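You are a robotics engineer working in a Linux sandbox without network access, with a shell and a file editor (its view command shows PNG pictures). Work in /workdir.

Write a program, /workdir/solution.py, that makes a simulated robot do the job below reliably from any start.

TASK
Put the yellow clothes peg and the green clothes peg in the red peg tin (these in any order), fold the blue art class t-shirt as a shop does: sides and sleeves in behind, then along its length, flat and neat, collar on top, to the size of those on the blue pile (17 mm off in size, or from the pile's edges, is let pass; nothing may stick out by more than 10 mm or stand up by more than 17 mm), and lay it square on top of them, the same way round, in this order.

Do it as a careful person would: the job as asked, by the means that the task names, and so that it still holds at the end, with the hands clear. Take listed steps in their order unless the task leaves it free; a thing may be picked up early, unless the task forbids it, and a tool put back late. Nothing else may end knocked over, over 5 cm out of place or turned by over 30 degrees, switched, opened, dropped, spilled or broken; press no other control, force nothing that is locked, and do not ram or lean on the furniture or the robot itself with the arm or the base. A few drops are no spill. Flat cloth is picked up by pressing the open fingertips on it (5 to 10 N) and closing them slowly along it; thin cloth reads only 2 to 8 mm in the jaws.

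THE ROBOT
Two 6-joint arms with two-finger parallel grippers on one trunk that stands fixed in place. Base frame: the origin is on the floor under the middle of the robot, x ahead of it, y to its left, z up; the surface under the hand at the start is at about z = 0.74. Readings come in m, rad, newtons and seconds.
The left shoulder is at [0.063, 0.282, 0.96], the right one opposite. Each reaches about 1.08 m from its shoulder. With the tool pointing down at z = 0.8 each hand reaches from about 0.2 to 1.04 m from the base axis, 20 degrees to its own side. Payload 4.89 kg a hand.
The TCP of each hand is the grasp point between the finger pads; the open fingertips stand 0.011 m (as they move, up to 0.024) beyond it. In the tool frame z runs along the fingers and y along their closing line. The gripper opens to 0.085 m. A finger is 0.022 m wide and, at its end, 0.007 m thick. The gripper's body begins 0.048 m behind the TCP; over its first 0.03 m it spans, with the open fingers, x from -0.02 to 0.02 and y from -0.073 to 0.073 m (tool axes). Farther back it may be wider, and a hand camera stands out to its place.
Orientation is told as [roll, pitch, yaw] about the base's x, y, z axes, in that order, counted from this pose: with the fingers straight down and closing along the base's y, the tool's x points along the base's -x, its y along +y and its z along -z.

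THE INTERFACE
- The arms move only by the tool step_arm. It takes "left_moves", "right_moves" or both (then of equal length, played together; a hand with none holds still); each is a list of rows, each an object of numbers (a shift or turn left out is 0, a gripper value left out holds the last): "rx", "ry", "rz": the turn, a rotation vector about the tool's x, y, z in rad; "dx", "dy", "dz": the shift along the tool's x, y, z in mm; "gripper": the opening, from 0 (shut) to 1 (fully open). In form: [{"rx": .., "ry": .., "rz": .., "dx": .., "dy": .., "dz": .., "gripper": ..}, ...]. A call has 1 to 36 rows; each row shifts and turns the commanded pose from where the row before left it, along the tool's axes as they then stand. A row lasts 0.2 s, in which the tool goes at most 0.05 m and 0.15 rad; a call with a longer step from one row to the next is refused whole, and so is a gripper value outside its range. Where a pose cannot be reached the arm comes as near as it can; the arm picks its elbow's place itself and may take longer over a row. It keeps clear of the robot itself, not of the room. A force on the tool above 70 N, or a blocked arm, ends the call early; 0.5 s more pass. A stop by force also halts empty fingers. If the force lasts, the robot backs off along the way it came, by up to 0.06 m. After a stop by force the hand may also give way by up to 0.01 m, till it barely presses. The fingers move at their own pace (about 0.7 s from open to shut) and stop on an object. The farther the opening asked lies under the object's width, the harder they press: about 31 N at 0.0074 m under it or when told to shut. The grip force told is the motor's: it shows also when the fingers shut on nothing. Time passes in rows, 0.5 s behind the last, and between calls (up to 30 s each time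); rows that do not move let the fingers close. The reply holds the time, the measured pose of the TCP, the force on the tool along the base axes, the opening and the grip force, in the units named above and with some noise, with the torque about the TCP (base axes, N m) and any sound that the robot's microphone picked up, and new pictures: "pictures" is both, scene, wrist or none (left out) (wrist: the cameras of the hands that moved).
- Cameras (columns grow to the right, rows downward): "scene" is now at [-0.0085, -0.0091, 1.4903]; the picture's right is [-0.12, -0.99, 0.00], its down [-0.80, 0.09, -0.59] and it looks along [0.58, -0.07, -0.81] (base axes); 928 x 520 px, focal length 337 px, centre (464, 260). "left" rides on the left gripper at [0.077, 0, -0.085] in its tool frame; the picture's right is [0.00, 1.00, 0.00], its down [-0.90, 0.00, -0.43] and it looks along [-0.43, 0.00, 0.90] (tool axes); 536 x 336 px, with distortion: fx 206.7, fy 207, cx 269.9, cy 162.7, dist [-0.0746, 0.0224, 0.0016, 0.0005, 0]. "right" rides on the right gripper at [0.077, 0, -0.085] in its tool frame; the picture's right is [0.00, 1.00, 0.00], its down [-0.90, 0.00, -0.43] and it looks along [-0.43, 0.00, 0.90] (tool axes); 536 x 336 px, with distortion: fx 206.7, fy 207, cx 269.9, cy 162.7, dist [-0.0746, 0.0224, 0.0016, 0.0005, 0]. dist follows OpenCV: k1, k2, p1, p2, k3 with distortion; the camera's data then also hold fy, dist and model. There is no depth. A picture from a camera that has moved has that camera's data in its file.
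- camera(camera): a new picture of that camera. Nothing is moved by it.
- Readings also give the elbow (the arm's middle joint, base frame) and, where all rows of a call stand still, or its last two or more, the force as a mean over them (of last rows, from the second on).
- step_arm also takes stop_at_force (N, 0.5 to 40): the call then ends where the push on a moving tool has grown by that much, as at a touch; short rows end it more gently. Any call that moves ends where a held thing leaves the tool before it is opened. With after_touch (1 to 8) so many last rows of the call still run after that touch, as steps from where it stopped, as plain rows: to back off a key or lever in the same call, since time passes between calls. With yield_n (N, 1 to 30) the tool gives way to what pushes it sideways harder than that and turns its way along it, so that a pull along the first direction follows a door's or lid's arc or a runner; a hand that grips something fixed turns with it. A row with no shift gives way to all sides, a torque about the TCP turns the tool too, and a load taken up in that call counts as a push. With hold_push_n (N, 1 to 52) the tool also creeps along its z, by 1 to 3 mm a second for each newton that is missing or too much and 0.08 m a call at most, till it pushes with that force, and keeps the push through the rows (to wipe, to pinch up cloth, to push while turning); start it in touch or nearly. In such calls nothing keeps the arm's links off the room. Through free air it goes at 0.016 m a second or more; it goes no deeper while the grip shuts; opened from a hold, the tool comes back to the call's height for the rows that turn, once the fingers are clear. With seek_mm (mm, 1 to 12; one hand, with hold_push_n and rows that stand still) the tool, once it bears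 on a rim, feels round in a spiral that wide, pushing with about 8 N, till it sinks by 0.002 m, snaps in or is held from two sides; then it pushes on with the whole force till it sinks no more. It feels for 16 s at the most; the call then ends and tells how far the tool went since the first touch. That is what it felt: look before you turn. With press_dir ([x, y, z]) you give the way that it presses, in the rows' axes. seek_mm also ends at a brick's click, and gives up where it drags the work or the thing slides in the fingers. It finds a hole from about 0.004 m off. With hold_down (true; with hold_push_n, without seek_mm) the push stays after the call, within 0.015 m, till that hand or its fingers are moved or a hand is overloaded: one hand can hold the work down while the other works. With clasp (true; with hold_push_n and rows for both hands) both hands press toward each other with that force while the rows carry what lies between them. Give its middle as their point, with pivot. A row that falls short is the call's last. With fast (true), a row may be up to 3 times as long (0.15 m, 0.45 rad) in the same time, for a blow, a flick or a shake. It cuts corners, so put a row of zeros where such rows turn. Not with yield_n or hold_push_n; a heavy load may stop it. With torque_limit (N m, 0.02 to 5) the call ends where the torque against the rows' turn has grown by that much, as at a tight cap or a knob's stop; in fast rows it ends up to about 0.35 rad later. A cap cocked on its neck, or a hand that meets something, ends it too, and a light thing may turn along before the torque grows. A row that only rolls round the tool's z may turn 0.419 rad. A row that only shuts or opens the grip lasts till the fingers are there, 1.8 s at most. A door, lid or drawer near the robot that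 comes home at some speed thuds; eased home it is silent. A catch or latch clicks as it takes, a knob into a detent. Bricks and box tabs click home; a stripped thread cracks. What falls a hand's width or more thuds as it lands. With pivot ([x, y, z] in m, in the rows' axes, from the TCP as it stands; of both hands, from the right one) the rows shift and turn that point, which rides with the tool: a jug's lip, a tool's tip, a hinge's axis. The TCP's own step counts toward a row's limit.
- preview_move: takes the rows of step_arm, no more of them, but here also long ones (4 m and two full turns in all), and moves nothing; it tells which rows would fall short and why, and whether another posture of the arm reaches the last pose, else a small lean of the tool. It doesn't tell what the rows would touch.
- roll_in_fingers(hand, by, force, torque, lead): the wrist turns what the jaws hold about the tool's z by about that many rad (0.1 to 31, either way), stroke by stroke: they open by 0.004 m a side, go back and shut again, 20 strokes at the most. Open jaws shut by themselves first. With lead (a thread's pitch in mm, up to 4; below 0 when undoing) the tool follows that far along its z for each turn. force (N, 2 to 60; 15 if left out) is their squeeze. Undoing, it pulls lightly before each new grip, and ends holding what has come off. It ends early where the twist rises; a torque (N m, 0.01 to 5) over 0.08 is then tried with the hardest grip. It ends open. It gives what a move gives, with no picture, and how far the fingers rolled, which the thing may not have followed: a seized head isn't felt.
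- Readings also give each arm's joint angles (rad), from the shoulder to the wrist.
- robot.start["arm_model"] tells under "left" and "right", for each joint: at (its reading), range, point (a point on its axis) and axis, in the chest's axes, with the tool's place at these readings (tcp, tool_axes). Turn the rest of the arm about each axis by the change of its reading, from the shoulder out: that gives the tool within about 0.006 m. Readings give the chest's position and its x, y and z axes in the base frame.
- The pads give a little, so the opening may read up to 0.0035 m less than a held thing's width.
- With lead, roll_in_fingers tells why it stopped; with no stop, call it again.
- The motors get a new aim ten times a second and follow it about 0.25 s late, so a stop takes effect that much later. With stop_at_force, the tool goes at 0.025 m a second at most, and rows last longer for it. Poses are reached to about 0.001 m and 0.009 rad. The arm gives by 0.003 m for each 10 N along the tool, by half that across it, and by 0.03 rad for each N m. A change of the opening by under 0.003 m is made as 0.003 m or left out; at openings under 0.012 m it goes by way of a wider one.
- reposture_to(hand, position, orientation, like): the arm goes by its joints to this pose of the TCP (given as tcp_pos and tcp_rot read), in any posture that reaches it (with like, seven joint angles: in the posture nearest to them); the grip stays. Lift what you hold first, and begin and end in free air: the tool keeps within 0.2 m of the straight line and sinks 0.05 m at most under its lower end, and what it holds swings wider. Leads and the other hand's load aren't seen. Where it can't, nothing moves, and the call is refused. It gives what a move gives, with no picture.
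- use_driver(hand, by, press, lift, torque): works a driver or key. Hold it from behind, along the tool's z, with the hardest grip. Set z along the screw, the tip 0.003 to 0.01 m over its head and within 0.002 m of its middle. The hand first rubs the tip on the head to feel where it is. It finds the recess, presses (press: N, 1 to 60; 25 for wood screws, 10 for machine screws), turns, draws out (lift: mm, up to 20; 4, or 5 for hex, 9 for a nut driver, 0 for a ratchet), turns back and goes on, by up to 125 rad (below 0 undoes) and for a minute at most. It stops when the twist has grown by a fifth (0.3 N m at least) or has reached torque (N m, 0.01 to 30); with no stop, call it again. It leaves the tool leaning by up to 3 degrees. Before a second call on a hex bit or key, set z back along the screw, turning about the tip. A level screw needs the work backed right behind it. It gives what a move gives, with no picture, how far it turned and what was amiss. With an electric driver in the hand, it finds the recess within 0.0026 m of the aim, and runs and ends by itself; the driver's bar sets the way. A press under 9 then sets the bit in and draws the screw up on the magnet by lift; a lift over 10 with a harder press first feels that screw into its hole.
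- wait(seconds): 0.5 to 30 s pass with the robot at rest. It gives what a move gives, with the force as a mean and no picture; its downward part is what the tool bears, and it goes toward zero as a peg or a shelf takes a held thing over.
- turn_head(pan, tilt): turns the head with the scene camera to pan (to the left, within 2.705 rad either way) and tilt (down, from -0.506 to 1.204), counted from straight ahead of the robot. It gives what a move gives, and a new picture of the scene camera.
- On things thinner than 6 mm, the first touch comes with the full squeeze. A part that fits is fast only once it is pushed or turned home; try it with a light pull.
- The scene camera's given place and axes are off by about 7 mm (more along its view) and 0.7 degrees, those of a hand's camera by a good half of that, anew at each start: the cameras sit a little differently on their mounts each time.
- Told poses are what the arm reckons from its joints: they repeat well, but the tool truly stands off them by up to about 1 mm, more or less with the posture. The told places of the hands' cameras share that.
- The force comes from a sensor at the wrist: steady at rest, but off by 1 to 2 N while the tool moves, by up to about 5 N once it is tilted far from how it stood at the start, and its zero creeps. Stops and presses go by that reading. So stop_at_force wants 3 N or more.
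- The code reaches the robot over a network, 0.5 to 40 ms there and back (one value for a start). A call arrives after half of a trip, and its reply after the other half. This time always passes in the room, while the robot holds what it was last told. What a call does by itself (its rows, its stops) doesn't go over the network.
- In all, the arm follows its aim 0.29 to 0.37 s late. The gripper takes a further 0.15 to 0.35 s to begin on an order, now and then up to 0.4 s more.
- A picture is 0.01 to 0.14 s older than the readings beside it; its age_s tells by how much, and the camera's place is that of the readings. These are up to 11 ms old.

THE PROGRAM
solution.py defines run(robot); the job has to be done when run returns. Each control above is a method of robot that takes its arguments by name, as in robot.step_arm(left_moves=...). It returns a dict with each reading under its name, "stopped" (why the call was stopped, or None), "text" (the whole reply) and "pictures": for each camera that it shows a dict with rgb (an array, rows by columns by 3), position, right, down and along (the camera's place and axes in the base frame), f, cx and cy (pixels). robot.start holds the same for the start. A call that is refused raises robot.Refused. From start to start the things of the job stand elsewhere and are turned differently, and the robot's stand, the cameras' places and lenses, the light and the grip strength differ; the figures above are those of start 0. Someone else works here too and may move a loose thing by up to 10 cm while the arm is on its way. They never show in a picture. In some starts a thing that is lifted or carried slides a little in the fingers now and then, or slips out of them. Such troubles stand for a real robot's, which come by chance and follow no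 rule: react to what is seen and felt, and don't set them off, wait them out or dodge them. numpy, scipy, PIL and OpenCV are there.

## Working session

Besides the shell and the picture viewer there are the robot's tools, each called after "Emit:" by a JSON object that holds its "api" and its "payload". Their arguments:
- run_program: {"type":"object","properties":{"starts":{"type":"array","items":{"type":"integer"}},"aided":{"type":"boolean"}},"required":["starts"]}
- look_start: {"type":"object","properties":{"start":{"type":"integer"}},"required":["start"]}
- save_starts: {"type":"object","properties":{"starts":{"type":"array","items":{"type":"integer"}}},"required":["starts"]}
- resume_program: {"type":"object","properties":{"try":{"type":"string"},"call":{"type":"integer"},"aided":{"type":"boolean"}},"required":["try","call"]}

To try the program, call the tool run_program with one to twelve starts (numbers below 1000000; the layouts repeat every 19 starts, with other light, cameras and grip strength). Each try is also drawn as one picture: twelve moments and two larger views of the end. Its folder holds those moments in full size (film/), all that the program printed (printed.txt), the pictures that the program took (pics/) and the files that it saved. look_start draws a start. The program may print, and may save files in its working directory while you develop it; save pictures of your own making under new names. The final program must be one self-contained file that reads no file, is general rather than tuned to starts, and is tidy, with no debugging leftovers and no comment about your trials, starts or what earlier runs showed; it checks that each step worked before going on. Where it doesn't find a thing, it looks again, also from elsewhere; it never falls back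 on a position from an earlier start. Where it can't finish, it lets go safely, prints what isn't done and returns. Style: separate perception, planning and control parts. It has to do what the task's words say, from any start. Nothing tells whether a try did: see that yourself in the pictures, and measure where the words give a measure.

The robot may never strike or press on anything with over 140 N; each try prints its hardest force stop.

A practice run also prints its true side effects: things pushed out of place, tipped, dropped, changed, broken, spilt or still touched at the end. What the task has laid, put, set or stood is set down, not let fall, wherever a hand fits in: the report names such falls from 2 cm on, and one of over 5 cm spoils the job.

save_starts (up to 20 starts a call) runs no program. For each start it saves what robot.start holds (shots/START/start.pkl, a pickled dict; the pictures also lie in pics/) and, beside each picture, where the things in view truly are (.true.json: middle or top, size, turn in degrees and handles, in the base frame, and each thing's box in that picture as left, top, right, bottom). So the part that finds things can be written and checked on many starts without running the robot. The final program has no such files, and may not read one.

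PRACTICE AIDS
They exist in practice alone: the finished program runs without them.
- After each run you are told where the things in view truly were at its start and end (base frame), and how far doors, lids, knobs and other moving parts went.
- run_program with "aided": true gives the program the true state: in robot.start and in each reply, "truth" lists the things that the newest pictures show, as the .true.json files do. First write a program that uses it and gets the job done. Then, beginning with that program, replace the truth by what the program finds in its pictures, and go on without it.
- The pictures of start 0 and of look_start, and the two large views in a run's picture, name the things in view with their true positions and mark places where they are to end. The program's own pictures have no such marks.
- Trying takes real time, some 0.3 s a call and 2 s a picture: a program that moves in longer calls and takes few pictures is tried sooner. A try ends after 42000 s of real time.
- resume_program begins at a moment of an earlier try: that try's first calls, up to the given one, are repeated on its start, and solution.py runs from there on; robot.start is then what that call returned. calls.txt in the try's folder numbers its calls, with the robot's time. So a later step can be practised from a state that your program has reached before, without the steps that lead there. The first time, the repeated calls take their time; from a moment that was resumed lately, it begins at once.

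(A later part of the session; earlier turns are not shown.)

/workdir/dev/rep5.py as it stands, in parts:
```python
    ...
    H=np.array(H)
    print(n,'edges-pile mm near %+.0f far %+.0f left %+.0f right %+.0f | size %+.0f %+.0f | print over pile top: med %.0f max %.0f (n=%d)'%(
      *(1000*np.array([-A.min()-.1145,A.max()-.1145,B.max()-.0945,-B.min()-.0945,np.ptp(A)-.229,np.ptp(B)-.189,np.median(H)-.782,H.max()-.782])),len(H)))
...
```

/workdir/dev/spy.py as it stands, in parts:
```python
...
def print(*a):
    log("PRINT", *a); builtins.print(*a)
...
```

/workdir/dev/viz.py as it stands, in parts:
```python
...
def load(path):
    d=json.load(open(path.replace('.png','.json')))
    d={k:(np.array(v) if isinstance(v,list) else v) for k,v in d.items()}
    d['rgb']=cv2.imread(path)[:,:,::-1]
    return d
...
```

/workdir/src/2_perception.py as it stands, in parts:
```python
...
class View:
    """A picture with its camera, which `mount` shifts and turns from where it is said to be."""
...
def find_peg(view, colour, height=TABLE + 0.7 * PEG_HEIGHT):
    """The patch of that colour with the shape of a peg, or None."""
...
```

Emit:
{"api": "run_program", "payload": {"starts": [1102,1103,1104,1105,1106,1107,1108,1109,1110,1111,1112,1113]}}

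```text
start 1102: the program ran to its end; ended at 263 s after 137 calls; force stops 0; side effects: none; picture: runs/032_start1102/film.png
truly, at the start (base frame, m): yellow clothes peg middle [0.54, 0.363, 0.748], turned -123.0 degrees; peg tin top [0.71, -0.445, 0.744], turned -90.0 degrees; green clothes peg middle [0.496, 0.155, 0.748], turned 21.0 degrees; blue art class t-shirt middle [0.606, -0.039, 0.742], its own corners (two of the hem, then the upper outer ends) [[0.358, 0.102, 0.742], [0.393, -0.229, 0.742], [0.747, -0.278, 0.743], [0.694, 0.224, 0.743]], the middle of its top edge [0.808, -0.018, 0.742], 100% lying open; folded blue t-shirt middle [0.494, -0.389, 0.771], turned -82.0 degrees; folded blue t-shirt middle [0.506, -0.379, 0.75], turned -85.0 degrees; red peg tin middle [0.71, -0.445, 0.757], turned -90.0 degrees
truly, at the end (base frame, m): yellow clothes peg middle [0.716, -0.454, 0.753], turned 95.0 degrees; peg tin top [0.705, -0.445, 0.744], turned -90.0 degrees; green clothes peg middle [0.696, -0.447, 0.752], turned -89.0 degrees; blue art class t-shirt middle [0.478, -0.389, 0.794], its own corners (two of the hem, then the upper outer ends) [[0.561, -0.351, 0.794], [0.569, -0.394, 0.787], [0.53, -0.331, 0.792], [0.525, -0.433, 0.798]], the middle of its top edge [0.592, -0.369, 0.783], 28% lying open; folded blue t-shirt middle [0.494, -0.389, 0.771], turned -82.0 degrees; folded blue t-shirt middle [0.506, -0.379, 0.75], turned -85.0 degrees; red peg tin middle [0.705, -0.445, 0.757], turned -90.0 degrees
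Done: the pegs are in the tin and the t-shirt lies folded on the pile.

start 1103: the program ran to its end; ended at 290 s after 147 calls; force stops 0; side effects: none; picture: runs/032_start1103/film.png
truly, at the start (base frame, m): yellow clothes peg middle [0.49, 0.319, 0.748], turned -61.0 degrees; peg tin top [0.81, -0.445, 0.744], turned -90.0 degrees; green clothes peg middle [0.647, 0.219, 0.748], turned 124.0 degrees; blue art class t-shirt middle [0.706, -0.039, 0.742], its own corners (two of the hem, then the upper outer ends) [[0.458, 0.102, 0.742], [0.493, -0.229, 0.742], [0.847, -0.278, 0.743], [0.794, 0.224, 0.743]], the middle of its top edge [0.908, -0.018, 0.742], 100% lying open; folded blue t-shirt middle [0.584, -0.368, 0.771], turned -95.0 degrees; folded blue t-shirt middle [0.594, -0.37, 0.75], turned -98.0 degrees; red peg tin middle [0.81, -0.445, 0.757], turned -90.0 degrees
truly, at the end (base frame, m): yellow clothes peg middle [0.801, -0.447, 0.752], turned 90.0 degrees; peg tin top [0.81, -0.445, 0.744], turned -90.0 degrees; green clothes peg middle [0.819, -0.448, 0.752], turned -89.0 degrees; blue art class t-shirt middle [0.572, -0.369, 0.794], its own corners (two of the hem, then the upper outer ends) [[0.665, -0.342, 0.793], [0.663, -0.394, 0.79], [0.633, -0.339, 0.794], [0.609, -0.42, 0.797]], the middle of its top edge [0.685, -0.391, 0.783], 29% lying open; folded blue t-shirt middle [0.584, -0.368, 0.771], turned -95.0 degrees; folded blue t-shirt middle [0.594, -0.37, 0.75], turned -98.0 degrees; red peg tin middle [0.81, -0.445, 0.757], turned -90.0 degrees
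Done: the pegs are in the tin and the t-shirt lies folded on the pile.

start 1104: the program ran to its end; ended at 303 s after 167 calls; force stops 0; side effects: none; picture: runs/032_start1104/film.png
truly, at the start (base frame, m): yellow clothes peg middle [0.624, 0.39, 0.748], turned -131.0 degrees; peg tin top [0.81, -0.345, 0.744], turned -90.0 degrees; green clothes peg middle [0.783, 0.415, 0.748], turned -69.0 degrees; blue art class t-shirt middle [0.732, 0.047, 0.742], its own corners (two of the hem, then the upper outer ends) [[0.48, 0.18, 0.742], [0.526, -0.15, 0.742], [0.88, -0.187, 0.743], [0.811, 0.313, 0.743]], the middle of its top edge [0.933, 0.075, 0.742], 100% lying open; folded blue t-shirt middle [0.611, -0.296, 0.771], turned -80.0 degrees; folded blue t-shirt middle [0.622, -0.284, 0.75], turned -83.0 degrees; red peg tin middle [0.81, -0.345, 0.757], turned -90.0 degrees
truly, at the end (base frame, m): yellow clothes peg middle [0.792, -0.347, 0.752], turned 88.0 degrees; peg tin top [0.809, -0.346, 0.744], turned -90.0 degrees; green clothes peg middle [0.817, -0.35, 0.752], turned -91.0 degrees; blue art class t-shirt middle [0.593, -0.3, 0.794], its own corners (two of the hem, then the upper outer ends) [[0.679, -0.256, 0.792], [0.674, -0.3, 0.792], [0.633, -0.246, 0.792], [0.646, -0.345, 0.803]], the middle of its top edge [0.71, -0.284, 0.783], 28% lying open; folded blue t-shirt middle [0.606, -0.297, 0.771], turned -80.0 degrees; folded blue t-shirt middle [0.617, -0.286, 0.75], turned -83.0 degrees; red peg tin middle [0.809, -0.346, 0.757], turned -90.0 degrees
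Done: the pegs are in the tin and the t-shirt lies folded on the pile.

start 1105: the program ran to its end; ended at 300 s after 154 calls; force stops 0; side effects: none; picture: runs/032_start1105/film.png
truly, at the start (base frame, m): yellow clothes peg middle [0.534, 0.413, 0.748], turned -97.0 degrees; peg tin top [0.86, -0.295, 0.744], turned -90.0 degrees; green clothes peg middle [0.816, 0.453, 0.748], turned 172.0 degrees; blue art class t-shirt middle [0.784, 0.099, 0.742], its own corners (two of the hem, then the upper outer ends) [[0.539, 0.244, 0.742], [0.568, -0.087, 0.742], [0.92, -0.143, 0.743], [0.876, 0.36, 0.743]], the middle of its top edge [0.986, 0.116, 0.742], 100% lying open; folded blue t-shirt middle [0.627, -0.307, 0.771], turned -93.0 degrees; folded blue t-shirt middle [0.637, -0.306, 0.75], turned -95.0 degrees; red peg tin middle [0.86, -0.295, 0.757], turned -90.0 degrees
truly, at the end (base frame, m): yellow clothes peg middle [0.849, -0.297, 0.752], turned 87.0 degrees; peg tin top [0.859, -0.295, 0.744], turned -91.0 degrees; green clothes peg middle [0.872, -0.294, 0.752], turned -96.0 degrees; blue art class t-shirt middle [0.615, -0.305, 0.795], its own corners (two of the hem, then the upper outer ends) [[0.713, -0.266, 0.793], [0.7, -0.321, 0.79], [0.673, -0.269, 0.795], [0.661, -0.347, 0.799]], the middle of its top edge [0.726, -0.318, 0.783], 28% lying open; folded blue t-shirt middle [0.625, -0.307, 0.771], turned -92.0 degrees; folded blue t-shirt middle [0.635, -0.306, 0.75], turned -95.0 degrees
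Done: the pegs are in the tin and the t-shirt lies folded on the pile.

start 1106: the program ran to its end; ended at 306 s after 162 calls; force stops 0; side effects: none; picture: runs/032_start1106/film.png
truly, at the start (base frame, m): yellow clothes peg middle [0.643, 0.248, 0.748], turned 174.0 degrees; peg tin top [0.86, -0.395, 0.744], turned -90.0 degrees; green clothes peg middle [0.752, 0.34, 0.748], turned -152.0 degrees; blue art class t-shirt middle [0.756, 0.011, 0.742], its own corners (two of the hem, then the upper outer ends) [[0.508, 0.152, 0.742], [0.543, -0.179, 0.742], [0.897, -0.228, 0.743], [0.844, 0.274, 0.743]], the middle of its top edge [0.958, 0.032, 0.742], 100% lying open; folded blue t-shirt middle [0.622, -0.405, 0.771], turned -93.0 degrees; folded blue t-shirt middle [0.632, -0.405, 0.75], turned -96.0 degrees; red peg tin middle [0.86, -0.395, 0.757], turned -90.0 degrees
truly, at the end (base frame, m): yellow clothes peg middle [0.847, -0.4, 0.752], turned 91.0 degrees; peg tin top [0.859, -0.396, 0.744], turned -89.0 degrees; green clothes peg middle [0.868, -0.392, 0.753], turned 84.0 degrees; blue art class t-shirt middle [0.608, -0.408, 0.794], its own corners (two of the hem, then the upper outer ends) [[0.696, -0.387, 0.794], [0.698, -0.423, 0.786], [0.667, -0.369, 0.794], [0.64, -0.455, 0.796]], the middle of its top edge [0.721, -0.428, 0.783], 27% lying open; folded blue t-shirt middle [0.621, -0.405, 0.771], turned -94.0 degrees; folded blue t-shirt middle [0.631, -0.405, 0.75], turned -96.0 degrees; red peg tin middle [0.859, -0.396, 0.757], turned -89.0 degrees
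Done: the pegs are in the tin and the t-shirt lies folded on the pile.

start 1107: the program ran to its end; ended at 320 s after 167 calls; force stops 0; side effects: none; picture: runs/032_start1107/film.png
truly, at the start (base frame, m): yellow clothes peg middle [0.629, 0.566, 0.748], turned -178.0 degrees; peg tin top [0.81, -0.245, 0.744], turned -90.0 degrees; green clothes peg middle [0.861, 0.486, 0.748], turned 175.0 degrees; blue art class t-shirt middle [0.756, 0.175, 0.742], its own corners (two of the hem, then the upper outer ends) [[0.505, 0.309, 0.742], [0.549, -0.021, 0.742], [0.903, -0.06, 0.743], [0.836, 0.44, 0.743]], the middle of its top edge [0.957, 0.202, 0.742], 100% lying open; folded blue t-shirt middle [0.58, -0.187, 0.771], turned -97.0 degrees; folded blue t-shirt middle [0.59, -0.191, 0.75], turned -100.0 degrees; red peg tin middle [0.81, -0.245, 0.757], turned -90.0 degrees
truly, at the end (base frame, m): yellow clothes peg middle [0.796, -0.242, 0.752], turned -91.0 degrees; peg tin top [0.807, -0.245, 0.744], turned -90.0 degrees; green clothes peg middle [0.826, -0.243, 0.753], turned -90.0 degrees; blue art class t-shirt middle [0.568, -0.188, 0.794], its own corners (two of the hem, then the upper outer ends) [[0.656, -0.184, 0.791], [0.657, -0.218, 0.792], [0.631, -0.192, 0.796], [0.604, -0.244, 0.802]], the middle of its top edge [0.681, -0.206, 0.783], 28% lying open; folded blue t-shirt middle [0.58, -0.187, 0.771], turned -97.0 degrees
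Done: the pegs are in the tin and the t-shirt lies folded on the pile.

start 1108: the program ran to its end; ended at 366 s after 187 calls; force stops 0; side effects: none; picture: runs/032_start1108/film.png
truly, at the start (base frame, m): yellow clothes peg middle [0.572, 0.443, 0.748], turned 107.0 degrees; peg tin top [0.81, -0.245, 0.744], turned -90.0 degrees; green clothes peg middle [0.76, 0.544, 0.748], turned 133.0 degrees; blue art class t-shirt middle [0.761, 0.158, 0.742], its own corners (two of the hem, then the upper outer ends) [[0.513, 0.298, 0.742], [0.549, -0.033, 0.742], [0.903, -0.081, 0.743], [0.847, 0.421, 0.743]], the middle of its top edge [0.963, 0.18, 0.742], 100% lying open; folded blue t-shirt middle [0.579, -0.262, 0.771], turned -83.0 degrees; folded blue t-shirt middle [0.59, -0.253, 0.75], turned -86.0 degrees; red peg tin middle [0.81, -0.245, 0.757], turned -90.0 degrees
truly, at the end (base frame, m): yellow clothes peg middle [0.801, -0.242, 0.752], turned 89.0 degrees; peg tin top [0.811, -0.244, 0.744], turned -90.0 degrees; green clothes peg middle [0.819, -0.244, 0.752], turned -90.0 degrees; blue art class t-shirt middle [0.566, -0.269, 0.793], its own corners (two of the hem, then the upper outer ends) [[0.647, -0.248, 0.792], [0.663, -0.29, 0.788], [0.632, -0.243, 0.799], [0.617, -0.311, 0.803]], the middle of its top edge [0.68, -0.259, 0.783], 28% lying open; folded blue t-shirt middle [0.577, -0.263, 0.771], turned -83.0 degrees; folded blue t-shirt middle [0.588, -0.254, 0.75], turned -86.0 degrees
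Done: the pegs are in the tin and the t-shirt lies folded on the pile.

start 1109: the program ran to its end; ended at 313 s after 167 calls; force stops 0; side effects: none; picture: runs/032_start1109/film.png
truly, at the start (base frame, m): yellow clothes peg middle [0.677, 0.308, 0.748], turned -7.0 degrees; peg tin top [0.91, -0.345, 0.744], turned -90.0 degrees; green clothes peg middle [0.738, 0.432, 0.748], turned 124.0 degrees; blue art class t-shirt middle [0.797, 0.049, 0.742], its own corners (two of the hem, then the upper outer ends) [[0.543, 0.179, 0.742], [0.593, -0.151, 0.742], [0.949, -0.183, 0.743], [0.872, 0.316, 0.743]], the middle of its top edge [0.998, 0.08, 0.742], 100% lying open; folded blue t-shirt middle [0.676, -0.256, 0.771], turned -95.0 degrees; folded blue t-shirt middle [0.686, -0.258, 0.75], turned -98.0 degrees
truly, at the end (base frame, m): yellow clothes peg middle [0.899, -0.35, 0.752], turned -89.0 degrees; peg tin top [0.91, -0.345, 0.744], turned -89.0 degrees; green clothes peg middle [0.93, -0.348, 0.753], turned 89.0 degrees; blue art class t-shirt middle [0.664, -0.257, 0.794], its own corners (two of the hem, then the upper outer ends) [[0.748, -0.248, 0.795], [0.744, -0.273, 0.792], [0.726, -0.228, 0.795], [0.699, -0.309, 0.797]], the middle of its top edge [0.781, -0.272, 0.783], 28% lying open; folded blue t-shirt middle [0.676, -0.256, 0.771], turned -95.0 degrees; folded blue t-shirt middle [0.686, -0.258, 0.75], turned -98.0 degrees
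Done: the pegs are in the tin and the t-shirt lies folded on the pile.

start 1110: the program ran to its end; ended at 281 s after 152 calls; force stops 0; side effects: none; picture: runs/032_start1110/film.png
truly, at the start (base frame, m): yellow clothes peg middle [0.65, 0.241, 0.748], turned -93.0 degrees; peg tin top [0.91, -0.395, 0.744], turned -90.0 degrees; green clothes peg middle [0.787, 0.31, 0.748], turned 137.0 degrees; blue art class t-shirt middle [0.806, 0.011, 0.742], its own corners (two of the hem, then the upper outer ends) [[0.558, 0.152, 0.742], [0.593, -0.179, 0.742], [0.947, -0.228, 0.743], [0.894, 0.274, 0.743]], the middle of its top edge [1.008, 0.032, 0.742], 100% lying open; folded blue t-shirt middle [0.692, -0.342, 0.771], turned -75.0 degrees; folded blue t-shirt middle [0.701, -0.329, 0.75], turned -78.0 degrees; red peg tin middle [0.91, -0.395, 0.757], turned -90.0 degrees
truly, at the end (base frame, m): yellow clothes peg middle [0.897, -0.397, 0.752], turned 93.0 degrees; peg tin top [0.911, -0.396, 0.744], turned -88.0 degrees; green clothes peg middle [0.923, -0.397, 0.753], turned 86.0 degrees; blue art class t-shirt middle [0.683, -0.341, 0.794], its own corners (two of the hem, then the upper outer ends) [[0.768, -0.274, 0.789], [0.767, -0.332, 0.792], [0.717, -0.271, 0.793], [0.742, -0.382, 0.8]], the middle of its top edge [0.797, -0.316, 0.783], 28% lying open; folded blue t-shirt middle [0.691, -0.342, 0.771], turned -75.0 degrees; folded blue t-shirt middle [0.701, -0.329, 0.75], turned -78.0 degrees
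Done: the pegs are in the tin and the t-shirt lies folded on the pile.

start 1111: the program ran to its end; ended at 316 s after 167 calls; force stops 0; side effects: none; picture: runs/032_start1111/film.png
truly, at the start (base frame, m): yellow clothes peg middle [0.636, 0.382, 0.748], turned 61.0 degrees; peg tin top [0.91, -0.295, 0.744], turned -90.0 degrees; green clothes peg middle [0.815, 0.398, 0.748], turned -35.0 degrees; blue art class t-shirt middle [0.852, 0.112, 0.742], its own corners (two of the hem, then the upper outer ends) [[0.615, 0.27, 0.742], [0.627, -0.063, 0.742], [0.976, -0.136, 0.743], [0.957, 0.369, 0.743]], the middle of its top edge [1.055, 0.12, 0.742], 100% lying open; folded blue t-shirt middle [0.68, -0.21, 0.771], turned -82.0 degrees; folded blue t-shirt middle [0.691, -0.199, 0.75], turned -85.0 degrees; red peg tin middle [0.91, -0.295, 0.757], turned -90.0 degrees
truly, at the end (base frame, m): yellow clothes peg middle [0.895, -0.3, 0.752], turned -92.0 degrees; peg tin top [0.908, -0.295, 0.744], turned -90.0 degrees; green clothes peg middle [0.915, -0.298, 0.752], turned -91.0 degrees; blue art class t-shirt middle [0.668, -0.21, 0.793], its own corners (two of the hem, then the upper outer ends) [[0.746, -0.154, 0.788], [0.749, -0.223, 0.789], [0.724, -0.156, 0.791], [0.724, -0.253, 0.798]], the middle of its top edge [0.786, -0.196, 0.783], 29% lying open; folded blue t-shirt middle [0.677, -0.21, 0.771], turned -82.0 degrees
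Done: the pegs are in the tin and the t-shirt lies folded on the pile.

start 1112: the program ran to its end; ended at 283 s after 152 calls; force stops 0; side effects: none; picture: runs/032_start1112/film.png
truly, at the start (base frame, m): yellow clothes peg middle [0.534, 0.378, 0.748], turned 156.0 degrees; peg tin top [0.81, -0.395, 0.744], turned -90.0 degrees; green clothes peg middle [0.497, 0.225, 0.748], turned 22.0 degrees; blue art class t-shirt middle [0.706, 0.011, 0.742], its own corners (two of the hem, then the upper outer ends) [[0.458, 0.152, 0.742], [0.493, -0.179, 0.742], [0.847, -0.228, 0.743], [0.794, 0.274, 0.743]], the middle of its top edge [0.908, 0.032, 0.742], 100% lying open; folded blue t-shirt middle [0.586, -0.313, 0.771], turned -83.0 degrees; folded blue t-shirt middle [0.598, -0.304, 0.75], turned -86.0 degrees; red peg tin middle [0.81, -0.395, 0.757], turned -90.0 degrees
truly, at the end (base frame, m): yellow clothes peg middle [0.817, -0.398, 0.752], turned 89.0 degrees; peg tin top [0.81, -0.396, 0.744], turned -89.0 degrees; green clothes peg middle [0.797, -0.399, 0.752], turned -90.0 degrees; blue art class t-shirt middle [0.574, -0.317, 0.793], its own corners (two of the hem, then the upper outer ends) [[0.664, -0.274, 0.792], [0.67, -0.344, 0.789], [0.619, -0.257, 0.793], [0.626, -0.352, 0.8]], the middle of its top edge [0.688, -0.31, 0.783], 28% lying open; folded blue t-shirt middle [0.584, -0.314, 0.771], turned -83.0 degrees; folded blue t-shirt middle [0.595, -0.305, 0.75], turned -86.0 degrees; red peg tin middle [0.81, -0.396, 0.757], turned -89.0 degrees
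Done: the pegs are in the tin and the t-shirt lies folded on the pile.

start 1113: the program ran to its end; ended at 268 s after 137 calls; force stops 0; side effects: none; picture: runs/032_start1113/film.png
truly, at the start (base frame, m): yellow clothes peg middle [0.5, 0.255, 0.748], turned -71.0 degrees; peg tin top [0.81, -0.345, 0.744], turned -90.0 degrees; green clothes peg middle [0.636, 0.276, 0.748], turned 42.0 degrees; blue art class t-shirt middle [0.706, 0.061, 0.742], its own corners (two of the hem, then the upper outer ends) [[0.458, 0.202, 0.742], [0.493, -0.129, 0.742], [0.847, -0.178, 0.743], [0.794, 0.324, 0.743]], the middle of its top edge [0.908, 0.082, 0.742], 100% lying open; folded blue t-shirt middle [0.582, -0.332, 0.771], turned -96.0 degrees; folded blue t-shirt middle [0.592, -0.335, 0.75], turned -99.0 degrees; red peg tin middle [0.81, -0.345, 0.757], turned -90.0 degrees
truly, at the end (base frame, m): yellow clothes peg middle [0.801, -0.348, 0.752], turned 89.0 degrees; peg tin top [0.811, -0.345, 0.744], turned -89.0 degrees; green clothes peg middle [0.822, -0.348, 0.752], turned -88.0 degrees; blue art class t-shirt middle [0.568, -0.335, 0.795], its own corners (two of the hem, then the upper outer ends) [[0.648, -0.325, 0.788], [0.657, -0.353, 0.787], [0.63, -0.331, 0.787], [0.595, -0.386, 0.796]], the middle of its top edge [0.683, -0.353, 0.787], 27% lying open; folded blue t-shirt middle [0.58, -0.333, 0.771], turned -97.0 degrees; folded blue t-shirt middle [0.59, -0.336, 0.75], turned -99.0 degrees; red peg tin middle [0.811, -0.345, 0.757], turned -89.0 degrees
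Done: the pegs are in the tin and the t-shirt lies folded on the pile.
```

```bash
cd /workdir && python dev/rep5.py 032 "1102:0.494,-0.389,-82 1103:0.584,-0.368,-95 1104:0.606,-0.297,-80 1105:0.625,-0.307,-92.5 1106:0.621,-0.405,-93.5 1107:0.58,-0.187,-97 1108:0.577,-0.263,-83 1109:0.676,-0.256,-95 1110:0.691,-0.342,-75 1111:0.677,-0.21,-82 1112:0.584,-0.314,-83 1113:0.58,-0.333,-96.5" | paste - - | sed 's/ *triangulated near edge beyond the pile:/ tri/; s/print over pile top/top/'; for d in runs/032_*; do echo -n "${d##*start}:$(grep -c turn_head $d/calls.txt) "; done
```

```text
1102 edges-pile mm near +12 far -2 left +5 right -6 | size +10 -1 | top: med 24 max 30 (n=41)	 tri mean +6.3 max +8.8 at height 18
1103 edges-pile mm near +6 far +0 left -2 right +4 | size +6 +2 | top: med 23 max 26 (n=36)	 tri mean +1.5 max +6.0 at height 15
1104 edges-pile mm near +5 far +1 left -1 right -3 | size +6 -4 | top: med 24 max 31 (n=42)	 tri mean +1.6 max +3.6 at height 16
1105 edges-pile mm near +4 far -0 left +5 right +2 | size +3 +8 | top: med 28 max 31 (n=37)	 tri mean -0.9 max +2.6 at height 17
1106 edges-pile mm near +7 far -3 left -8 right +1 | size +4 -7 | top: med 24 max 30 (n=36)	 tri mean +1.5 max +4.9 at height 18
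1107 edges-pile mm near +8 far -2 left -4 right +2 | size +6 -2 | top: med 24 max 31 (n=38)	 tri mean +3.4 max +7.5 at height 15
1108 edges-pile mm near +6 far -1 left -4 right +9 | size +5 +4 | top: med 21 max 28 (n=42)	 tri mean +4.1 max +5.7 at height 14
1109 edges-pile mm near +6 far +3 left -7 right +5 | size +8 -2 | top: med 23 max 32 (n=34)	 tri mean +2.2 max +5.2 at height 14
1110 edges-pile mm near -1 far +6 left +4 right -10 | size +5 -6 | top: med 24 max 28 (n=45)	 tri mean -3.4 max +1.9 at height 9
1111 edges-pile mm near +4 far +6 left +3 right -2 | size +10 +1 | top: med 22 max 27 (n=38)	 tri mean +2.4 max +8.1 at height 11
1112 edges-pile mm near +4 far +2 left +0 right +3 | size +5 +3 | top: med 22 max 29 (n=38)	 tri mean -0.6 max +1.3 at height 18
1113 edges-pile mm near +4 far +2 left -8 right -1 | size +6 -9 | top: med 25 max 30 (n=39)	 tri mean -1.3 max +1.7 at height 20
1102:6 1103:6 1104:6 1105:6 1106:6 1107:6 1108:6 1109:6 1110:6 1111:6 1112:6 1113:6 
```

View /workdir/view/a.png

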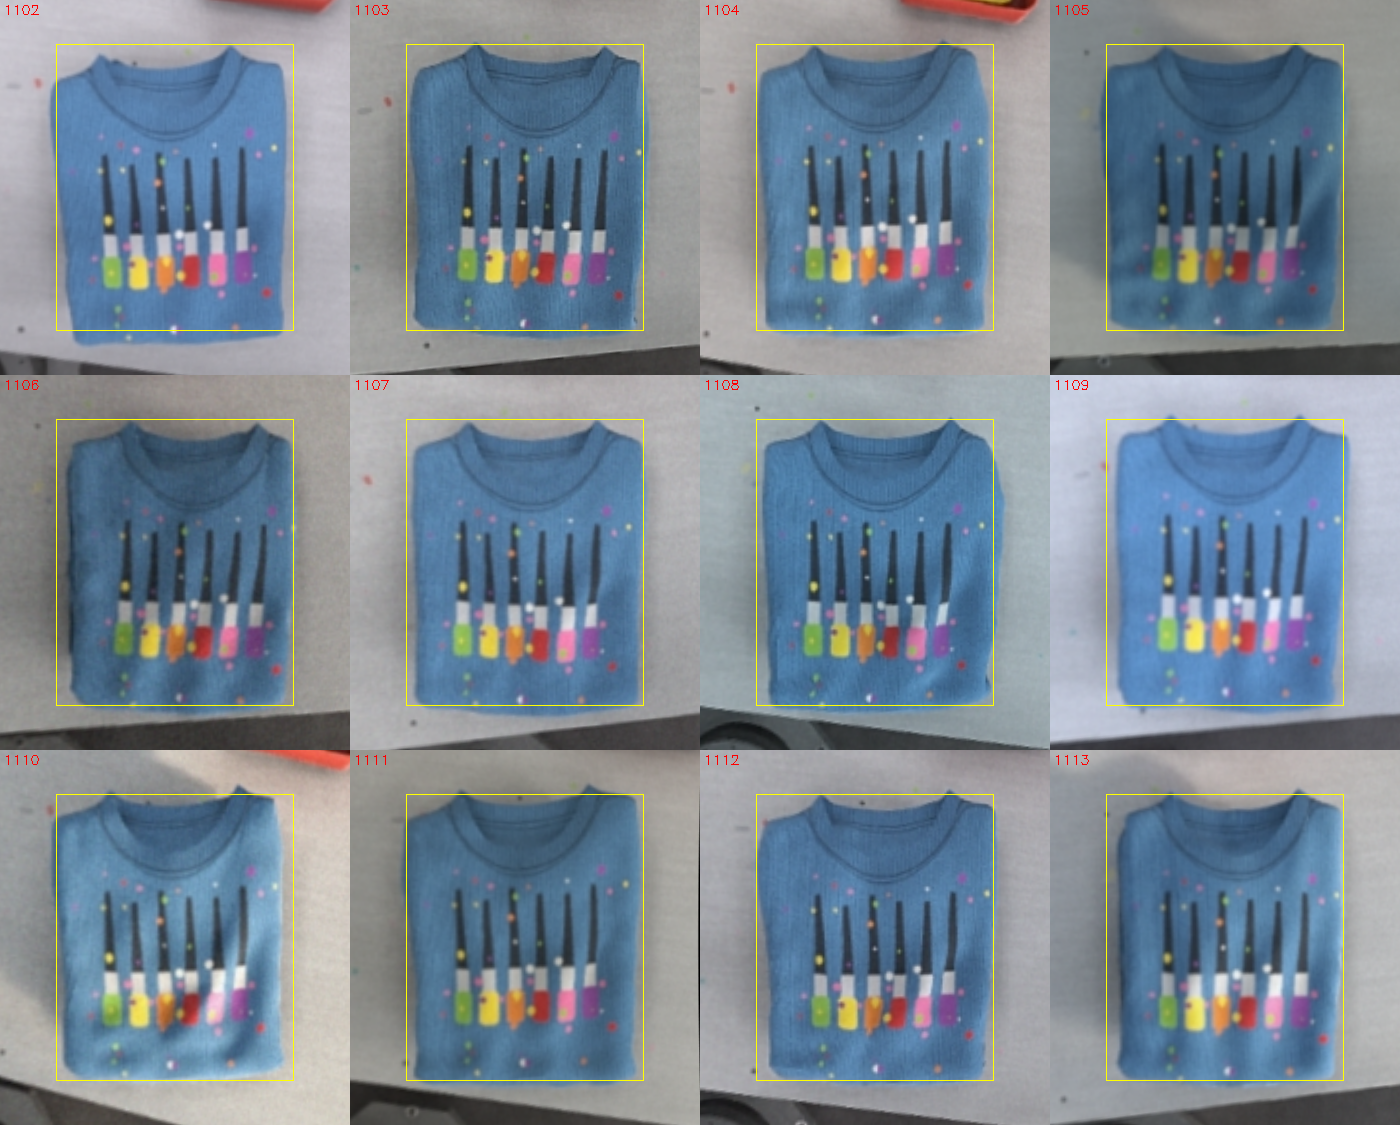

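Emit:
{"api": "run_program", "payload": {"starts": [1114,1115,1116,1117,1118,1119,1120,1128,1129,1130,1140,1145]}}

```text
start 1114: the program ran to its end; ended at 278 s after 155 calls; force stops 0; side effects: none; picture: runs/033_start1114/film.png
truly, at the start (base frame, m): yellow clothes peg middle [0.591, 0.359, 0.748], turned -179.0 degrees; peg tin top [0.71, -0.295, 0.744], turned -90.0 degrees; green clothes peg middle [0.629, 0.466, 0.748], turned -10.0 degrees; blue art class t-shirt middle [0.576, 0.111, 0.742], its own corners (two of the hem, then the upper outer ends) [[0.329, 0.253, 0.742], [0.363, -0.078, 0.743], [0.715, -0.128, 0.743], [0.663, 0.372, 0.744]], the middle of its top edge [0.778, 0.131, 0.742], 100% lying open; folded blue t-shirt middle [0.497, -0.233, 0.771], turned -100.0 degrees; folded blue t-shirt middle [0.507, -0.235, 0.75], turned -102.0 degrees; red peg tin middle [0.71, -0.295, 0.757], turned -90.0 degrees
truly, at the end (base frame, m): yellow clothes peg middle [0.702, -0.31, 0.752], turned 90.0 degrees; peg tin top [0.712, -0.295, 0.744], turned -90.0 degrees; green clothes peg middle [0.73, -0.295, 0.753], turned -96.0 degrees; blue art class t-shirt middle [0.479, -0.229, 0.794], its own corners (two of the hem, then the upper outer ends) [[0.567, -0.224, 0.785], [0.571, -0.258, 0.788], [0.542, -0.198, 0.798], [0.511, -0.274, 0.795]], the middle of its top edge [0.593, -0.259, 0.783], 28% lying open; red peg tin middle [0.712, -0.295, 0.757], turned -90.0 degrees; folded blue t-shirt middle [0.494, -0.232, 0.771], turned -100.0 degrees; folded blue t-shirt middle [0.504, -0.235, 0.75], turned -102.0 degrees
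Done: the pegs are in the tin and the t-shirt lies folded on the pile.

start 1115: the program ran to its end; ended at 336 s after 177 calls; force stops 0; side effects: none; picture: runs/033_start1115/film.png
truly, at the start (base frame, m): yellow clothes peg middle [0.618, 0.427, 0.748], turned -30.0 degrees; peg tin top [0.86, -0.245, 0.744], turned -90.0 degrees; green clothes peg middle [0.777, 0.455, 0.748], turned -95.0 degrees; blue art class t-shirt middle [0.767, 0.151, 0.742], its own corners (two of the hem, then the upper outer ends) [[0.526, 0.303, 0.742], [0.546, -0.029, 0.742], [0.897, -0.093, 0.743], [0.866, 0.41, 0.743]], the middle of its top edge [0.97, 0.164, 0.742], 100% lying open; folded blue t-shirt middle [0.618, -0.23, 0.771], turned -86.0 degrees; folded blue t-shirt middle [0.63, -0.224, 0.75], turned -89.0 degrees
truly, at the end (base frame, m): yellow clothes peg middle [0.85, -0.234, 0.752], turned 90.0 degrees; peg tin top [0.86, -0.245, 0.744], turned -90.0 degrees; green clothes peg middle [0.868, -0.24, 0.752], turned -90.0 degrees; blue art class t-shirt middle [0.605, -0.232, 0.793], its own corners (two of the hem, then the upper outer ends) [[0.685, -0.199, 0.783], [0.699, -0.244, 0.788], [0.664, -0.187, 0.798], [0.655, -0.271, 0.796]], the middle of its top edge [0.721, -0.233, 0.783], 28% lying open; folded blue t-shirt middle [0.618, -0.23, 0.771], turned -86.0 degrees; folded blue t-shirt middle [0.63, -0.224, 0.75], turned -89.0 degrees
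Done: the pegs are in the tin and the t-shirt lies folded on the pile.

start 1116: the program ran to its end; ended at 288 s after 147 calls; force stops 0; side effects: none; picture: runs/033_start1116/film.png
truly, at the start (base frame, m): yellow clothes peg middle [0.464, 0.34, 0.748], turned -134.0 degrees; peg tin top [0.76, -0.395, 0.744], turned -90.0 degrees; green clothes peg middle [0.573, 0.289, 0.748], turned -35.0 degrees; blue art class t-shirt middle [0.713, 0.001, 0.742], its own corners (two of the hem, then the upper outer ends) [[0.465, 0.142, 0.742], [0.501, -0.189, 0.742], [0.854, -0.238, 0.743], [0.8, 0.264, 0.743]], the middle of its top edge [0.915, 0.022, 0.742], 100% lying open; folded blue t-shirt middle [0.54, -0.374, 0.771], turned -87.0 degrees; folded blue t-shirt middle [0.552, -0.368, 0.75], turned -89.0 degrees; red peg tin middle [0.76, -0.395, 0.757], turned -90.0 degrees
truly, at the end (base frame, m): yellow clothes peg middle [0.752, -0.395, 0.752], turned 90.0 degrees; peg tin top [0.761, -0.395, 0.744], turned -90.0 degrees; green clothes peg middle [0.775, -0.397, 0.753], turned -95.0 degrees; blue art class t-shirt middle [0.53, -0.377, 0.793], its own corners (two of the hem, then the upper outer ends) [[0.631, -0.328, 0.784], [0.618, -0.372, 0.792], [0.575, -0.331, 0.791], [0.569, -0.421, 0.796]], the middle of its top edge [0.645, -0.386, 0.783], 28% lying open; folded blue t-shirt middle [0.54, -0.374, 0.771], turned -87.0 degrees; folded blue t-shirt middle [0.552, -0.368, 0.75], turned -89.0 degrees; red peg tin middle [0.761, -0.395, 0.757], turned -90.0 degrees
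Done: the pegs are in the tin and the t-shirt lies folded on the pile.

start 1117: the program ran to its end; ended at 255 s after 137 calls; force stops 0; side effects: none; picture: runs/033_start1117/film.png
truly, at the start (base frame, m): yellow clothes peg middle [0.452, 0.235, 0.748], turned -132.0 degrees; peg tin top [0.76, -0.445, 0.744], turned -90.0 degrees; green clothes peg middle [0.621, 0.254, 0.748], turned -119.0 degrees; blue art class t-shirt middle [0.656, -0.039, 0.742], its own corners (two of the hem, then the upper outer ends) [[0.408, 0.102, 0.742], [0.443, -0.229, 0.742], [0.797, -0.278, 0.743], [0.744, 0.224, 0.743]], the middle of its top edge [0.858, -0.018, 0.742], 100% lying open; red peg tin middle [0.76, -0.445, 0.757], turned -90.0 degrees; folded blue t-shirt middle [0.549, -0.477, 0.771], turned -92.0 degrees; folded blue t-shirt middle [0.559, -0.476, 0.75], turned -95.0 degrees
truly, at the end (base frame, m): yellow clothes peg middle [0.747, -0.446, 0.752], turned 91.0 degrees; peg tin top [0.759, -0.445, 0.744], turned -90.0 degrees; green clothes peg middle [0.779, -0.449, 0.753], turned 90.0 degrees; blue art class t-shirt middle [0.538, -0.48, 0.795], its own corners (two of the hem, then the upper outer ends) [[0.635, -0.443, 0.791], [0.62, -0.499, 0.798], [0.605, -0.436, 0.793], [0.579, -0.539, 0.8]], the middle of its top edge [0.653, -0.49, 0.785], 27% lying open; folded blue t-shirt middle [0.549, -0.477, 0.771], turned -92.0 degrees; folded blue t-shirt middle [0.559, -0.476, 0.75], turned -95.0 degrees; red peg tin middle [0.759, -0.445, 0.757], turned -90.0 degrees
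Done: the pegs are in the tin and the t-shirt lies folded on the pile.

start 1118: the program ran to its end; ended at 287 s after 152 calls; force stops 0; side effects: none; picture: runs/033_start1118/film.png
truly, at the start (base frame, m): yellow clothes peg middle [0.562, 0.35, 0.748], turned 58.0 degrees; peg tin top [0.86, -0.345, 0.744], turned -90.0 degrees; green clothes peg middle [0.738, 0.412, 0.748], turned 3.0 degrees; blue art class t-shirt middle [0.756, 0.061, 0.742], its own corners (two of the hem, then the upper outer ends) [[0.508, 0.202, 0.742], [0.543, -0.129, 0.742], [0.897, -0.178, 0.743], [0.844, 0.324, 0.743]], the middle of its top edge [0.958, 0.082, 0.742], 100% lying open; folded blue t-shirt middle [0.643, -0.368, 0.771], turned -74.0 degrees; folded blue t-shirt middle [0.653, -0.356, 0.75], turned -77.0 degrees
truly, at the end (base frame, m): yellow clothes peg middle [0.845, -0.348, 0.752], turned -90.0 degrees; peg tin top [0.858, -0.345, 0.744], turned -90.0 degrees; green clothes peg middle [0.871, -0.347, 0.753], turned -85.0 degrees; blue art class t-shirt middle [0.634, -0.371, 0.793], its own corners (two of the hem, then the upper outer ends) [[0.717, -0.295, 0.784], [0.725, -0.364, 0.789], [0.677, -0.305, 0.792], [0.69, -0.402, 0.8]], the middle of its top edge [0.744, -0.343, 0.783], 28% lying open; folded blue t-shirt middle [0.641, -0.369, 0.771], turned -74.0 degrees; folded blue t-shirt middle [0.65, -0.357, 0.75], turned -77.0 degrees
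Done: the pegs are in the tin and the t-shirt lies folded on the pile.

start 1119: the program ran to its end; ended at 313 s after 170 calls; force stops 0; side effects: none; picture: runs/033_start1119/film.png
truly, at the start (base frame, m): yellow clothes peg middle [0.678, 0.374, 0.748], turned 95.0 degrees; peg tin top [0.86, -0.345, 0.744], turned -90.0 degrees; green clothes peg middle [0.841, 0.404, 0.748], turned -154.0 degrees; blue art class t-shirt middle [0.793, 0.045, 0.742], its own corners (two of the hem, then the upper outer ends) [[0.548, 0.19, 0.742], [0.577, -0.141, 0.742], [0.929, -0.197, 0.742], [0.885, 0.306, 0.743]], the middle of its top edge [0.995, 0.062, 0.742], 100% lying open; folded blue t-shirt middle [0.658, -0.315, 0.771], turned -86.0 degrees; folded blue t-shirt middle [0.67, -0.308, 0.75], turned -89.0 degrees
truly, at the end (base frame, m): yellow clothes peg middle [0.851, -0.349, 0.752], turned -89.0 degrees; peg tin top [0.861, -0.345, 0.744], turned -90.0 degrees; green clothes peg middle [0.882, -0.347, 0.753], turned 95.0 degrees; blue art class t-shirt middle [0.65, -0.315, 0.794], its own corners (two of the hem, then the upper outer ends) [[0.735, -0.28, 0.791], [0.734, -0.33, 0.793], [0.712, -0.277, 0.792], [0.7, -0.359, 0.805]], the middle of its top edge [0.763, -0.313, 0.783], 28% lying open; folded blue t-shirt middle [0.658, -0.315, 0.771], turned -86.0 degrees; folded blue t-shirt middle [0.67, -0.308, 0.75], turned -89.0 degrees
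Done: the pegs are in the tin and the t-shirt lies folded on the pile.

start 1120: the program ran to its end; ended at 339 s after 177 calls; force stops 0; side effects: none; picture: runs/033_start1120/film.png
truly, at the start (base frame, m): yellow clothes peg middle [0.634, 0.398, 0.748], turned 44.0 degrees; peg tin top [0.86, -0.245, 0.744], turned -90.0 degrees; green clothes peg middle [0.744, 0.507, 0.748], turned 52.0 degrees; blue art class t-shirt middle [0.756, 0.161, 0.742], its own corners (two of the hem, then the upper outer ends) [[0.508, 0.302, 0.742], [0.543, -0.029, 0.742], [0.897, -0.078, 0.743], [0.844, 0.424, 0.743]], the middle of its top edge [0.958, 0.182, 0.742], 100% lying open; folded blue t-shirt middle [0.641, -0.238, 0.771], turned -105.0 degrees; folded blue t-shirt middle [0.65, -0.237, 0.75], turned -108.0 degrees; red peg tin middle [0.86, -0.245, 0.757], turned -90.0 degrees
truly, at the end (base frame, m): yellow clothes peg middle [0.849, -0.243, 0.752], turned 90.0 degrees; peg tin top [0.859, -0.245, 0.744], turned -90.0 degrees; green clothes peg middle [0.881, -0.241, 0.753], turned 89.0 degrees; blue art class t-shirt middle [0.633, -0.239, 0.793], its own corners (two of the hem, then the upper outer ends) [[0.706, -0.238, 0.787], [0.718, -0.296, 0.786], [0.694, -0.219, 0.798], [0.658, -0.307, 0.799]], the middle of its top edge [0.744, -0.273, 0.783], 29% lying open; folded blue t-shirt middle [0.641, -0.238, 0.771], turned -105.0 degrees; folded blue t-shirt middle [0.65, -0.237, 0.75], turned -108.0 degrees
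Done: the pegs are in the tin and the t-shirt lies folded on the pile.

start 1128: the program ran to its end; ended at 237 s after 137 calls; force stops 0; side effects: none; picture: runs/033_start1128/film.png
truly, at the start (base frame, m): yellow clothes peg middle [0.677, 0.308, 0.748], turned -7.0 degrees; peg tin top [0.91, -0.345, 0.744], turned -90.0 degrees; green clothes peg middle [0.738, 0.432, 0.748], turned 124.0 degrees; blue art class t-shirt middle [0.797, 0.049, 0.742], its own corners (two of the hem, then the upper outer ends) [[0.543, 0.179, 0.742], [0.593, -0.151, 0.742], [0.949, -0.183, 0.743], [0.872, 0.316, 0.743]], the middle of its top edge [0.998, 0.08, 0.742], 100% lying open; folded blue t-shirt middle [0.676, -0.256, 0.771], turned -95.0 degrees; folded blue t-shirt middle [0.686, -0.258, 0.75], turned -98.0 degrees
truly, at the end (base frame, m): yellow clothes peg middle [0.677, 0.308, 0.748], turned -7.0 degrees; peg tin top [0.91, -0.345, 0.744], turned -90.0 degrees; green clothes peg middle [0.738, 0.432, 0.748], turned 124.0 degrees; blue art class t-shirt middle [0.797, 0.049, 0.742], its own corners (two of the hem, then the upper outer ends) [[0.543, 0.179, 0.742], [0.593, -0.151, 0.742], [0.949, -0.183, 0.743], [0.872, 0.316, 0.743]], the middle of its top edge [0.998, 0.08, 0.742], 100% lying open; folded blue t-shirt middle [0.676, -0.256, 0.771], turned -95.0 degrees; folded blue t-shirt middle [0.686, -0.258, 0.75], turned -98.0 degrees
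Stopped, as the pegs cannot be got into the tin.  Not done: put the pegs in the tin; fold the t-shirt and lay it on the pile.

start 1129: the program ran to its end; ended at 290 s after 152 calls; force stops 0; side effects: none; picture: runs/033_start1129/film.png
truly, at the start (base frame, m): yellow clothes peg middle [0.65, 0.241, 0.748], turned -93.0 degrees; peg tin top [0.91, -0.395, 0.744], turned -90.0 degrees; green clothes peg middle [0.788, 0.31, 0.748], turned 137.0 degrees; blue art class t-shirt middle [0.806, 0.011, 0.742], its own corners (two of the hem, then the upper outer ends) [[0.558, 0.152, 0.742], [0.593, -0.179, 0.742], [0.947, -0.228, 0.743], [0.894, 0.274, 0.743]], the middle of its top edge [1.008, 0.032, 0.742], 100% lying open; folded blue t-shirt middle [0.691, -0.342, 0.771], turned -75.0 degrees; folded blue t-shirt middle [0.701, -0.329, 0.75], turned -78.0 degrees
truly, at the end (base frame, m): yellow clothes peg middle [0.897, -0.398, 0.752], turned 91.0 degrees; peg tin top [0.909, -0.396, 0.744], turned -90.0 degrees; green clothes peg middle [0.922, -0.398, 0.753], turned 89.0 degrees; blue art class t-shirt middle [0.679, -0.345, 0.794], its own corners (two of the hem, then the upper outer ends) [[0.759, -0.303, 0.789], [0.752, -0.329, 0.79], [0.725, -0.294, 0.792], [0.737, -0.383, 0.797]], the middle of its top edge [0.794, -0.311, 0.783], 28% lying open; folded blue t-shirt middle [0.691, -0.342, 0.771], turned -75.0 degrees; folded blue t-shirt middle [0.701, -0.329, 0.75], turned -78.0 degrees
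Done: the pegs are in the tin and the t-shirt lies folded on the pile.

start 1130: the program ran to its end; ended at 293 s after 152 calls; force stops 0; side effects: none; picture: runs/033_start1130/film.png
truly, at the start (base frame, m): yellow clothes peg middle [0.636, 0.382, 0.748], turned 61.0 degrees; peg tin top [0.91, -0.295, 0.744], turned -90.0 degrees; green clothes peg middle [0.815, 0.398, 0.748], turned -35.0 degrees; blue art class t-shirt middle [0.852, 0.112, 0.742], its own corners (two of the hem, then the upper outer ends) [[0.615, 0.27, 0.742], [0.627, -0.063, 0.742], [0.976, -0.136, 0.743], [0.957, 0.369, 0.743]], the middle of its top edge [1.055, 0.12, 0.742], 100% lying open; folded blue t-shirt middle [0.68, -0.21, 0.771], turned -82.0 degrees; folded blue t-shirt middle [0.691, -0.199, 0.75], turned -85.0 degrees
truly, at the end (base frame, m): yellow clothes peg middle [0.892, -0.307, 0.752], turned -88.0 degrees; peg tin top [0.903, -0.295, 0.744], turned -90.0 degrees; green clothes peg middle [0.915, -0.309, 0.753], turned -85.0 degrees; blue art class t-shirt middle [0.668, -0.212, 0.795], its own corners (two of the hem, then the upper outer ends) [[0.752, -0.179, 0.786], [0.737, -0.211, 0.788], [0.717, -0.149, 0.796], [0.725, -0.255, 0.802]], the middle of its top edge [0.786, -0.194, 0.783], 28% lying open; folded blue t-shirt middle [0.68, -0.21, 0.771], turned -82.0 degrees
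Done: the pegs are in the tin and the t-shirt lies folded on the pile.

start 1140: the program ran to its end; ended at 265 s after 137 calls; force stops 0; side effects: none; picture: runs/033_start1140/film.png
truly, at the start (base frame, m): yellow clothes peg middle [0.54, 0.363, 0.748], turned -123.0 degrees; peg tin top [0.71, -0.445, 0.744], turned -90.0 degrees; green clothes peg middle [0.496, 0.155, 0.748], turned 21.0 degrees; blue art class t-shirt middle [0.606, -0.039, 0.742], its own corners (two of the hem, then the upper outer ends) [[0.358, 0.102, 0.742], [0.393, -0.229, 0.742], [0.747, -0.278, 0.743], [0.694, 0.224, 0.743]], the middle of its top edge [0.808, -0.018, 0.742], 100% lying open; red peg tin middle [0.71, -0.445, 0.757], turned -90.0 degrees; folded blue t-shirt middle [0.494, -0.389, 0.771], turned -82.0 degrees; folded blue t-shirt middle [0.506, -0.379, 0.75], turned -85.0 degrees
truly, at the end (base frame, m): yellow clothes peg middle [0.72, -0.45, 0.752], turned 88.0 degrees; peg tin top [0.711, -0.445, 0.744], turned -89.0 degrees; green clothes peg middle [0.7, -0.448, 0.752], turned -89.0 degrees; blue art class t-shirt middle [0.484, -0.39, 0.794], its own corners (two of the hem, then the upper outer ends) [[0.567, -0.372, 0.789], [0.565, -0.391, 0.789], [0.526, -0.341, 0.796], [0.545, -0.426, 0.806]], the middle of its top edge [0.6, -0.383, 0.783], 28% lying open; folded blue t-shirt middle [0.494, -0.389, 0.771], turned -82.0 degrees; folded blue t-shirt middle [0.506, -0.379, 0.75], turned -85.0 degrees; red peg tin middle [0.711, -0.445, 0.757], turned -89.0 degrees
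Done: the pegs are in the tin and the t-shirt lies folded on the pile.

start 1145: the program ran to its end; ended at 315 s after 167 calls; force stops 0; side effects: none; picture: runs/033_start1145/film.png
truly, at the start (base frame, m): yellow clothes peg middle [0.629, 0.566, 0.748], turned -178.0 degrees; peg tin top [0.81, -0.245, 0.744], turned -90.0 degrees; green clothes peg middle [0.861, 0.486, 0.748], turned 175.0 degrees; blue art class t-shirt middle [0.756, 0.175, 0.742], its own corners (two of the hem, then the upper outer ends) [[0.505, 0.309, 0.742], [0.549, -0.021, 0.742], [0.903, -0.06, 0.743], [0.836, 0.44, 0.743]], the middle of its top edge [0.957, 0.202, 0.742], 100% lying open; folded blue t-shirt middle [0.58, -0.187, 0.771], turned -97.0 degrees; folded blue t-shirt middle [0.59, -0.191, 0.75], turned -100.0 degrees; red peg tin middle [0.81, -0.245, 0.757], turned -90.0 degrees
truly, at the end (base frame, m): yellow clothes peg middle [0.799, -0.242, 0.752], turned -89.0 degrees; peg tin top [0.811, -0.244, 0.744], turned -91.0 degrees; green clothes peg middle [0.831, -0.245, 0.753], turned -88.0 degrees; blue art class t-shirt middle [0.569, -0.19, 0.795], its own corners (two of the hem, then the upper outer ends) [[0.675, -0.148, 0.787], [0.629, -0.212, 0.788], [0.641, -0.167, 0.788], [0.611, -0.246, 0.804]], the middle of its top edge [0.682, -0.21, 0.783], 27% lying open; folded blue t-shirt middle [0.58, -0.187, 0.771], turned -97.0 degrees
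Done: the pegs are in the tin and the t-shirt lies folded on the pile.
```

```bash
cd /workdir; ls runs/033_start1128/pics/*.png | xargs -n1 basename | sed 's/.png//' | tr '\n' ' '; echo; cat > dev/peg1128.py <<'EOF'
import sys,glob,types; sys.path.insert(0,'dev')
from viz import *
S=types.ModuleType('S'); exec(''.join(open(f).read() for f in sorted(glob.glob('src/*.py'))),S.__dict__)
F=sorted(glob.glob('runs/033_start1128/pics/*.png'))
for f in F[16:26]:
    v=S.View(load(f)); out=[]
    for c in S.PEGS:
        p=S.find_peg(v,c); out.append((c,p and (p.middle[:2].round(3).tolist(),round(np.degrees(p.heading)),round(float(p.length),3),round(float(p.width),3))))
    print(f[-13:],out)
EOF
python dev/peg1128.py
```

```text
000_left 000_right 000_scene 002_scene 005_left 009_left 012_left 016_right 020_right 023_right 027_left 031_right 034_scene 037_right 041_right 044_scene 047_right 050_scene 052_scene 056_right 059_right 062_scene 064_scene 068_right 071_right 074_scene 076_scene 080_right 083_right 086_scene 088_scene 091_right 095_right 097_scene 099_scene 102_right 106_right 108_scene 110_scene 113_right 117_right 119_scene 121_scene 124_right 128_right 130_scene 132_scene 135_right 139_right 141_scene 143_scene 146_right 149_right 152_scene 154_scene 157_right 
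047_right.png [('yellow', None), ('green', None)]
050_scene.png [('yellow', ([0.655, 0.287], 172, 0.081, 0.024)), ('green', ([0.716, 0.406], 126, 0.079, 0.036))]
052_scene.png [('yellow', ([0.656, 0.288], 172, 0.081, 0.026)), ('green', ([0.716, 0.406], 126, 0.079, 0.036))]
056_right.png [('yellow', ([0.668, 0.309], 173, 0.084, 0.023)), ('green', ([0.73, 0.434], 124, 0.083, 0.036))]
059_right.png [('yellow', None), ('green', None)]
062_scene.png [('yellow', ([0.656, 0.288], 172, 0.081, 0.026)), ('green', ([0.716, 0.406], 126, 0.079, 0.036))]
064_scene.png [('yellow', ([0.655, 0.287], 173, 0.08, 0.025)), ('green', ([0.716, 0.406], 126, 0.079, 0.036))]
068_right.png [('yellow', ([0.668, 0.309], 174, 0.084, 0.022)), ('green', ([0.73, 0.434], 124, 0.083, 0.037))]
071_right.png [('yellow', None), ('green', None)]
074_scene.png [('yellow', ([0.655, 0.287], 172, 0.081, 0.024)), ('green', ([0.716, 0.406], 126, 0.079, 0.036))]
```

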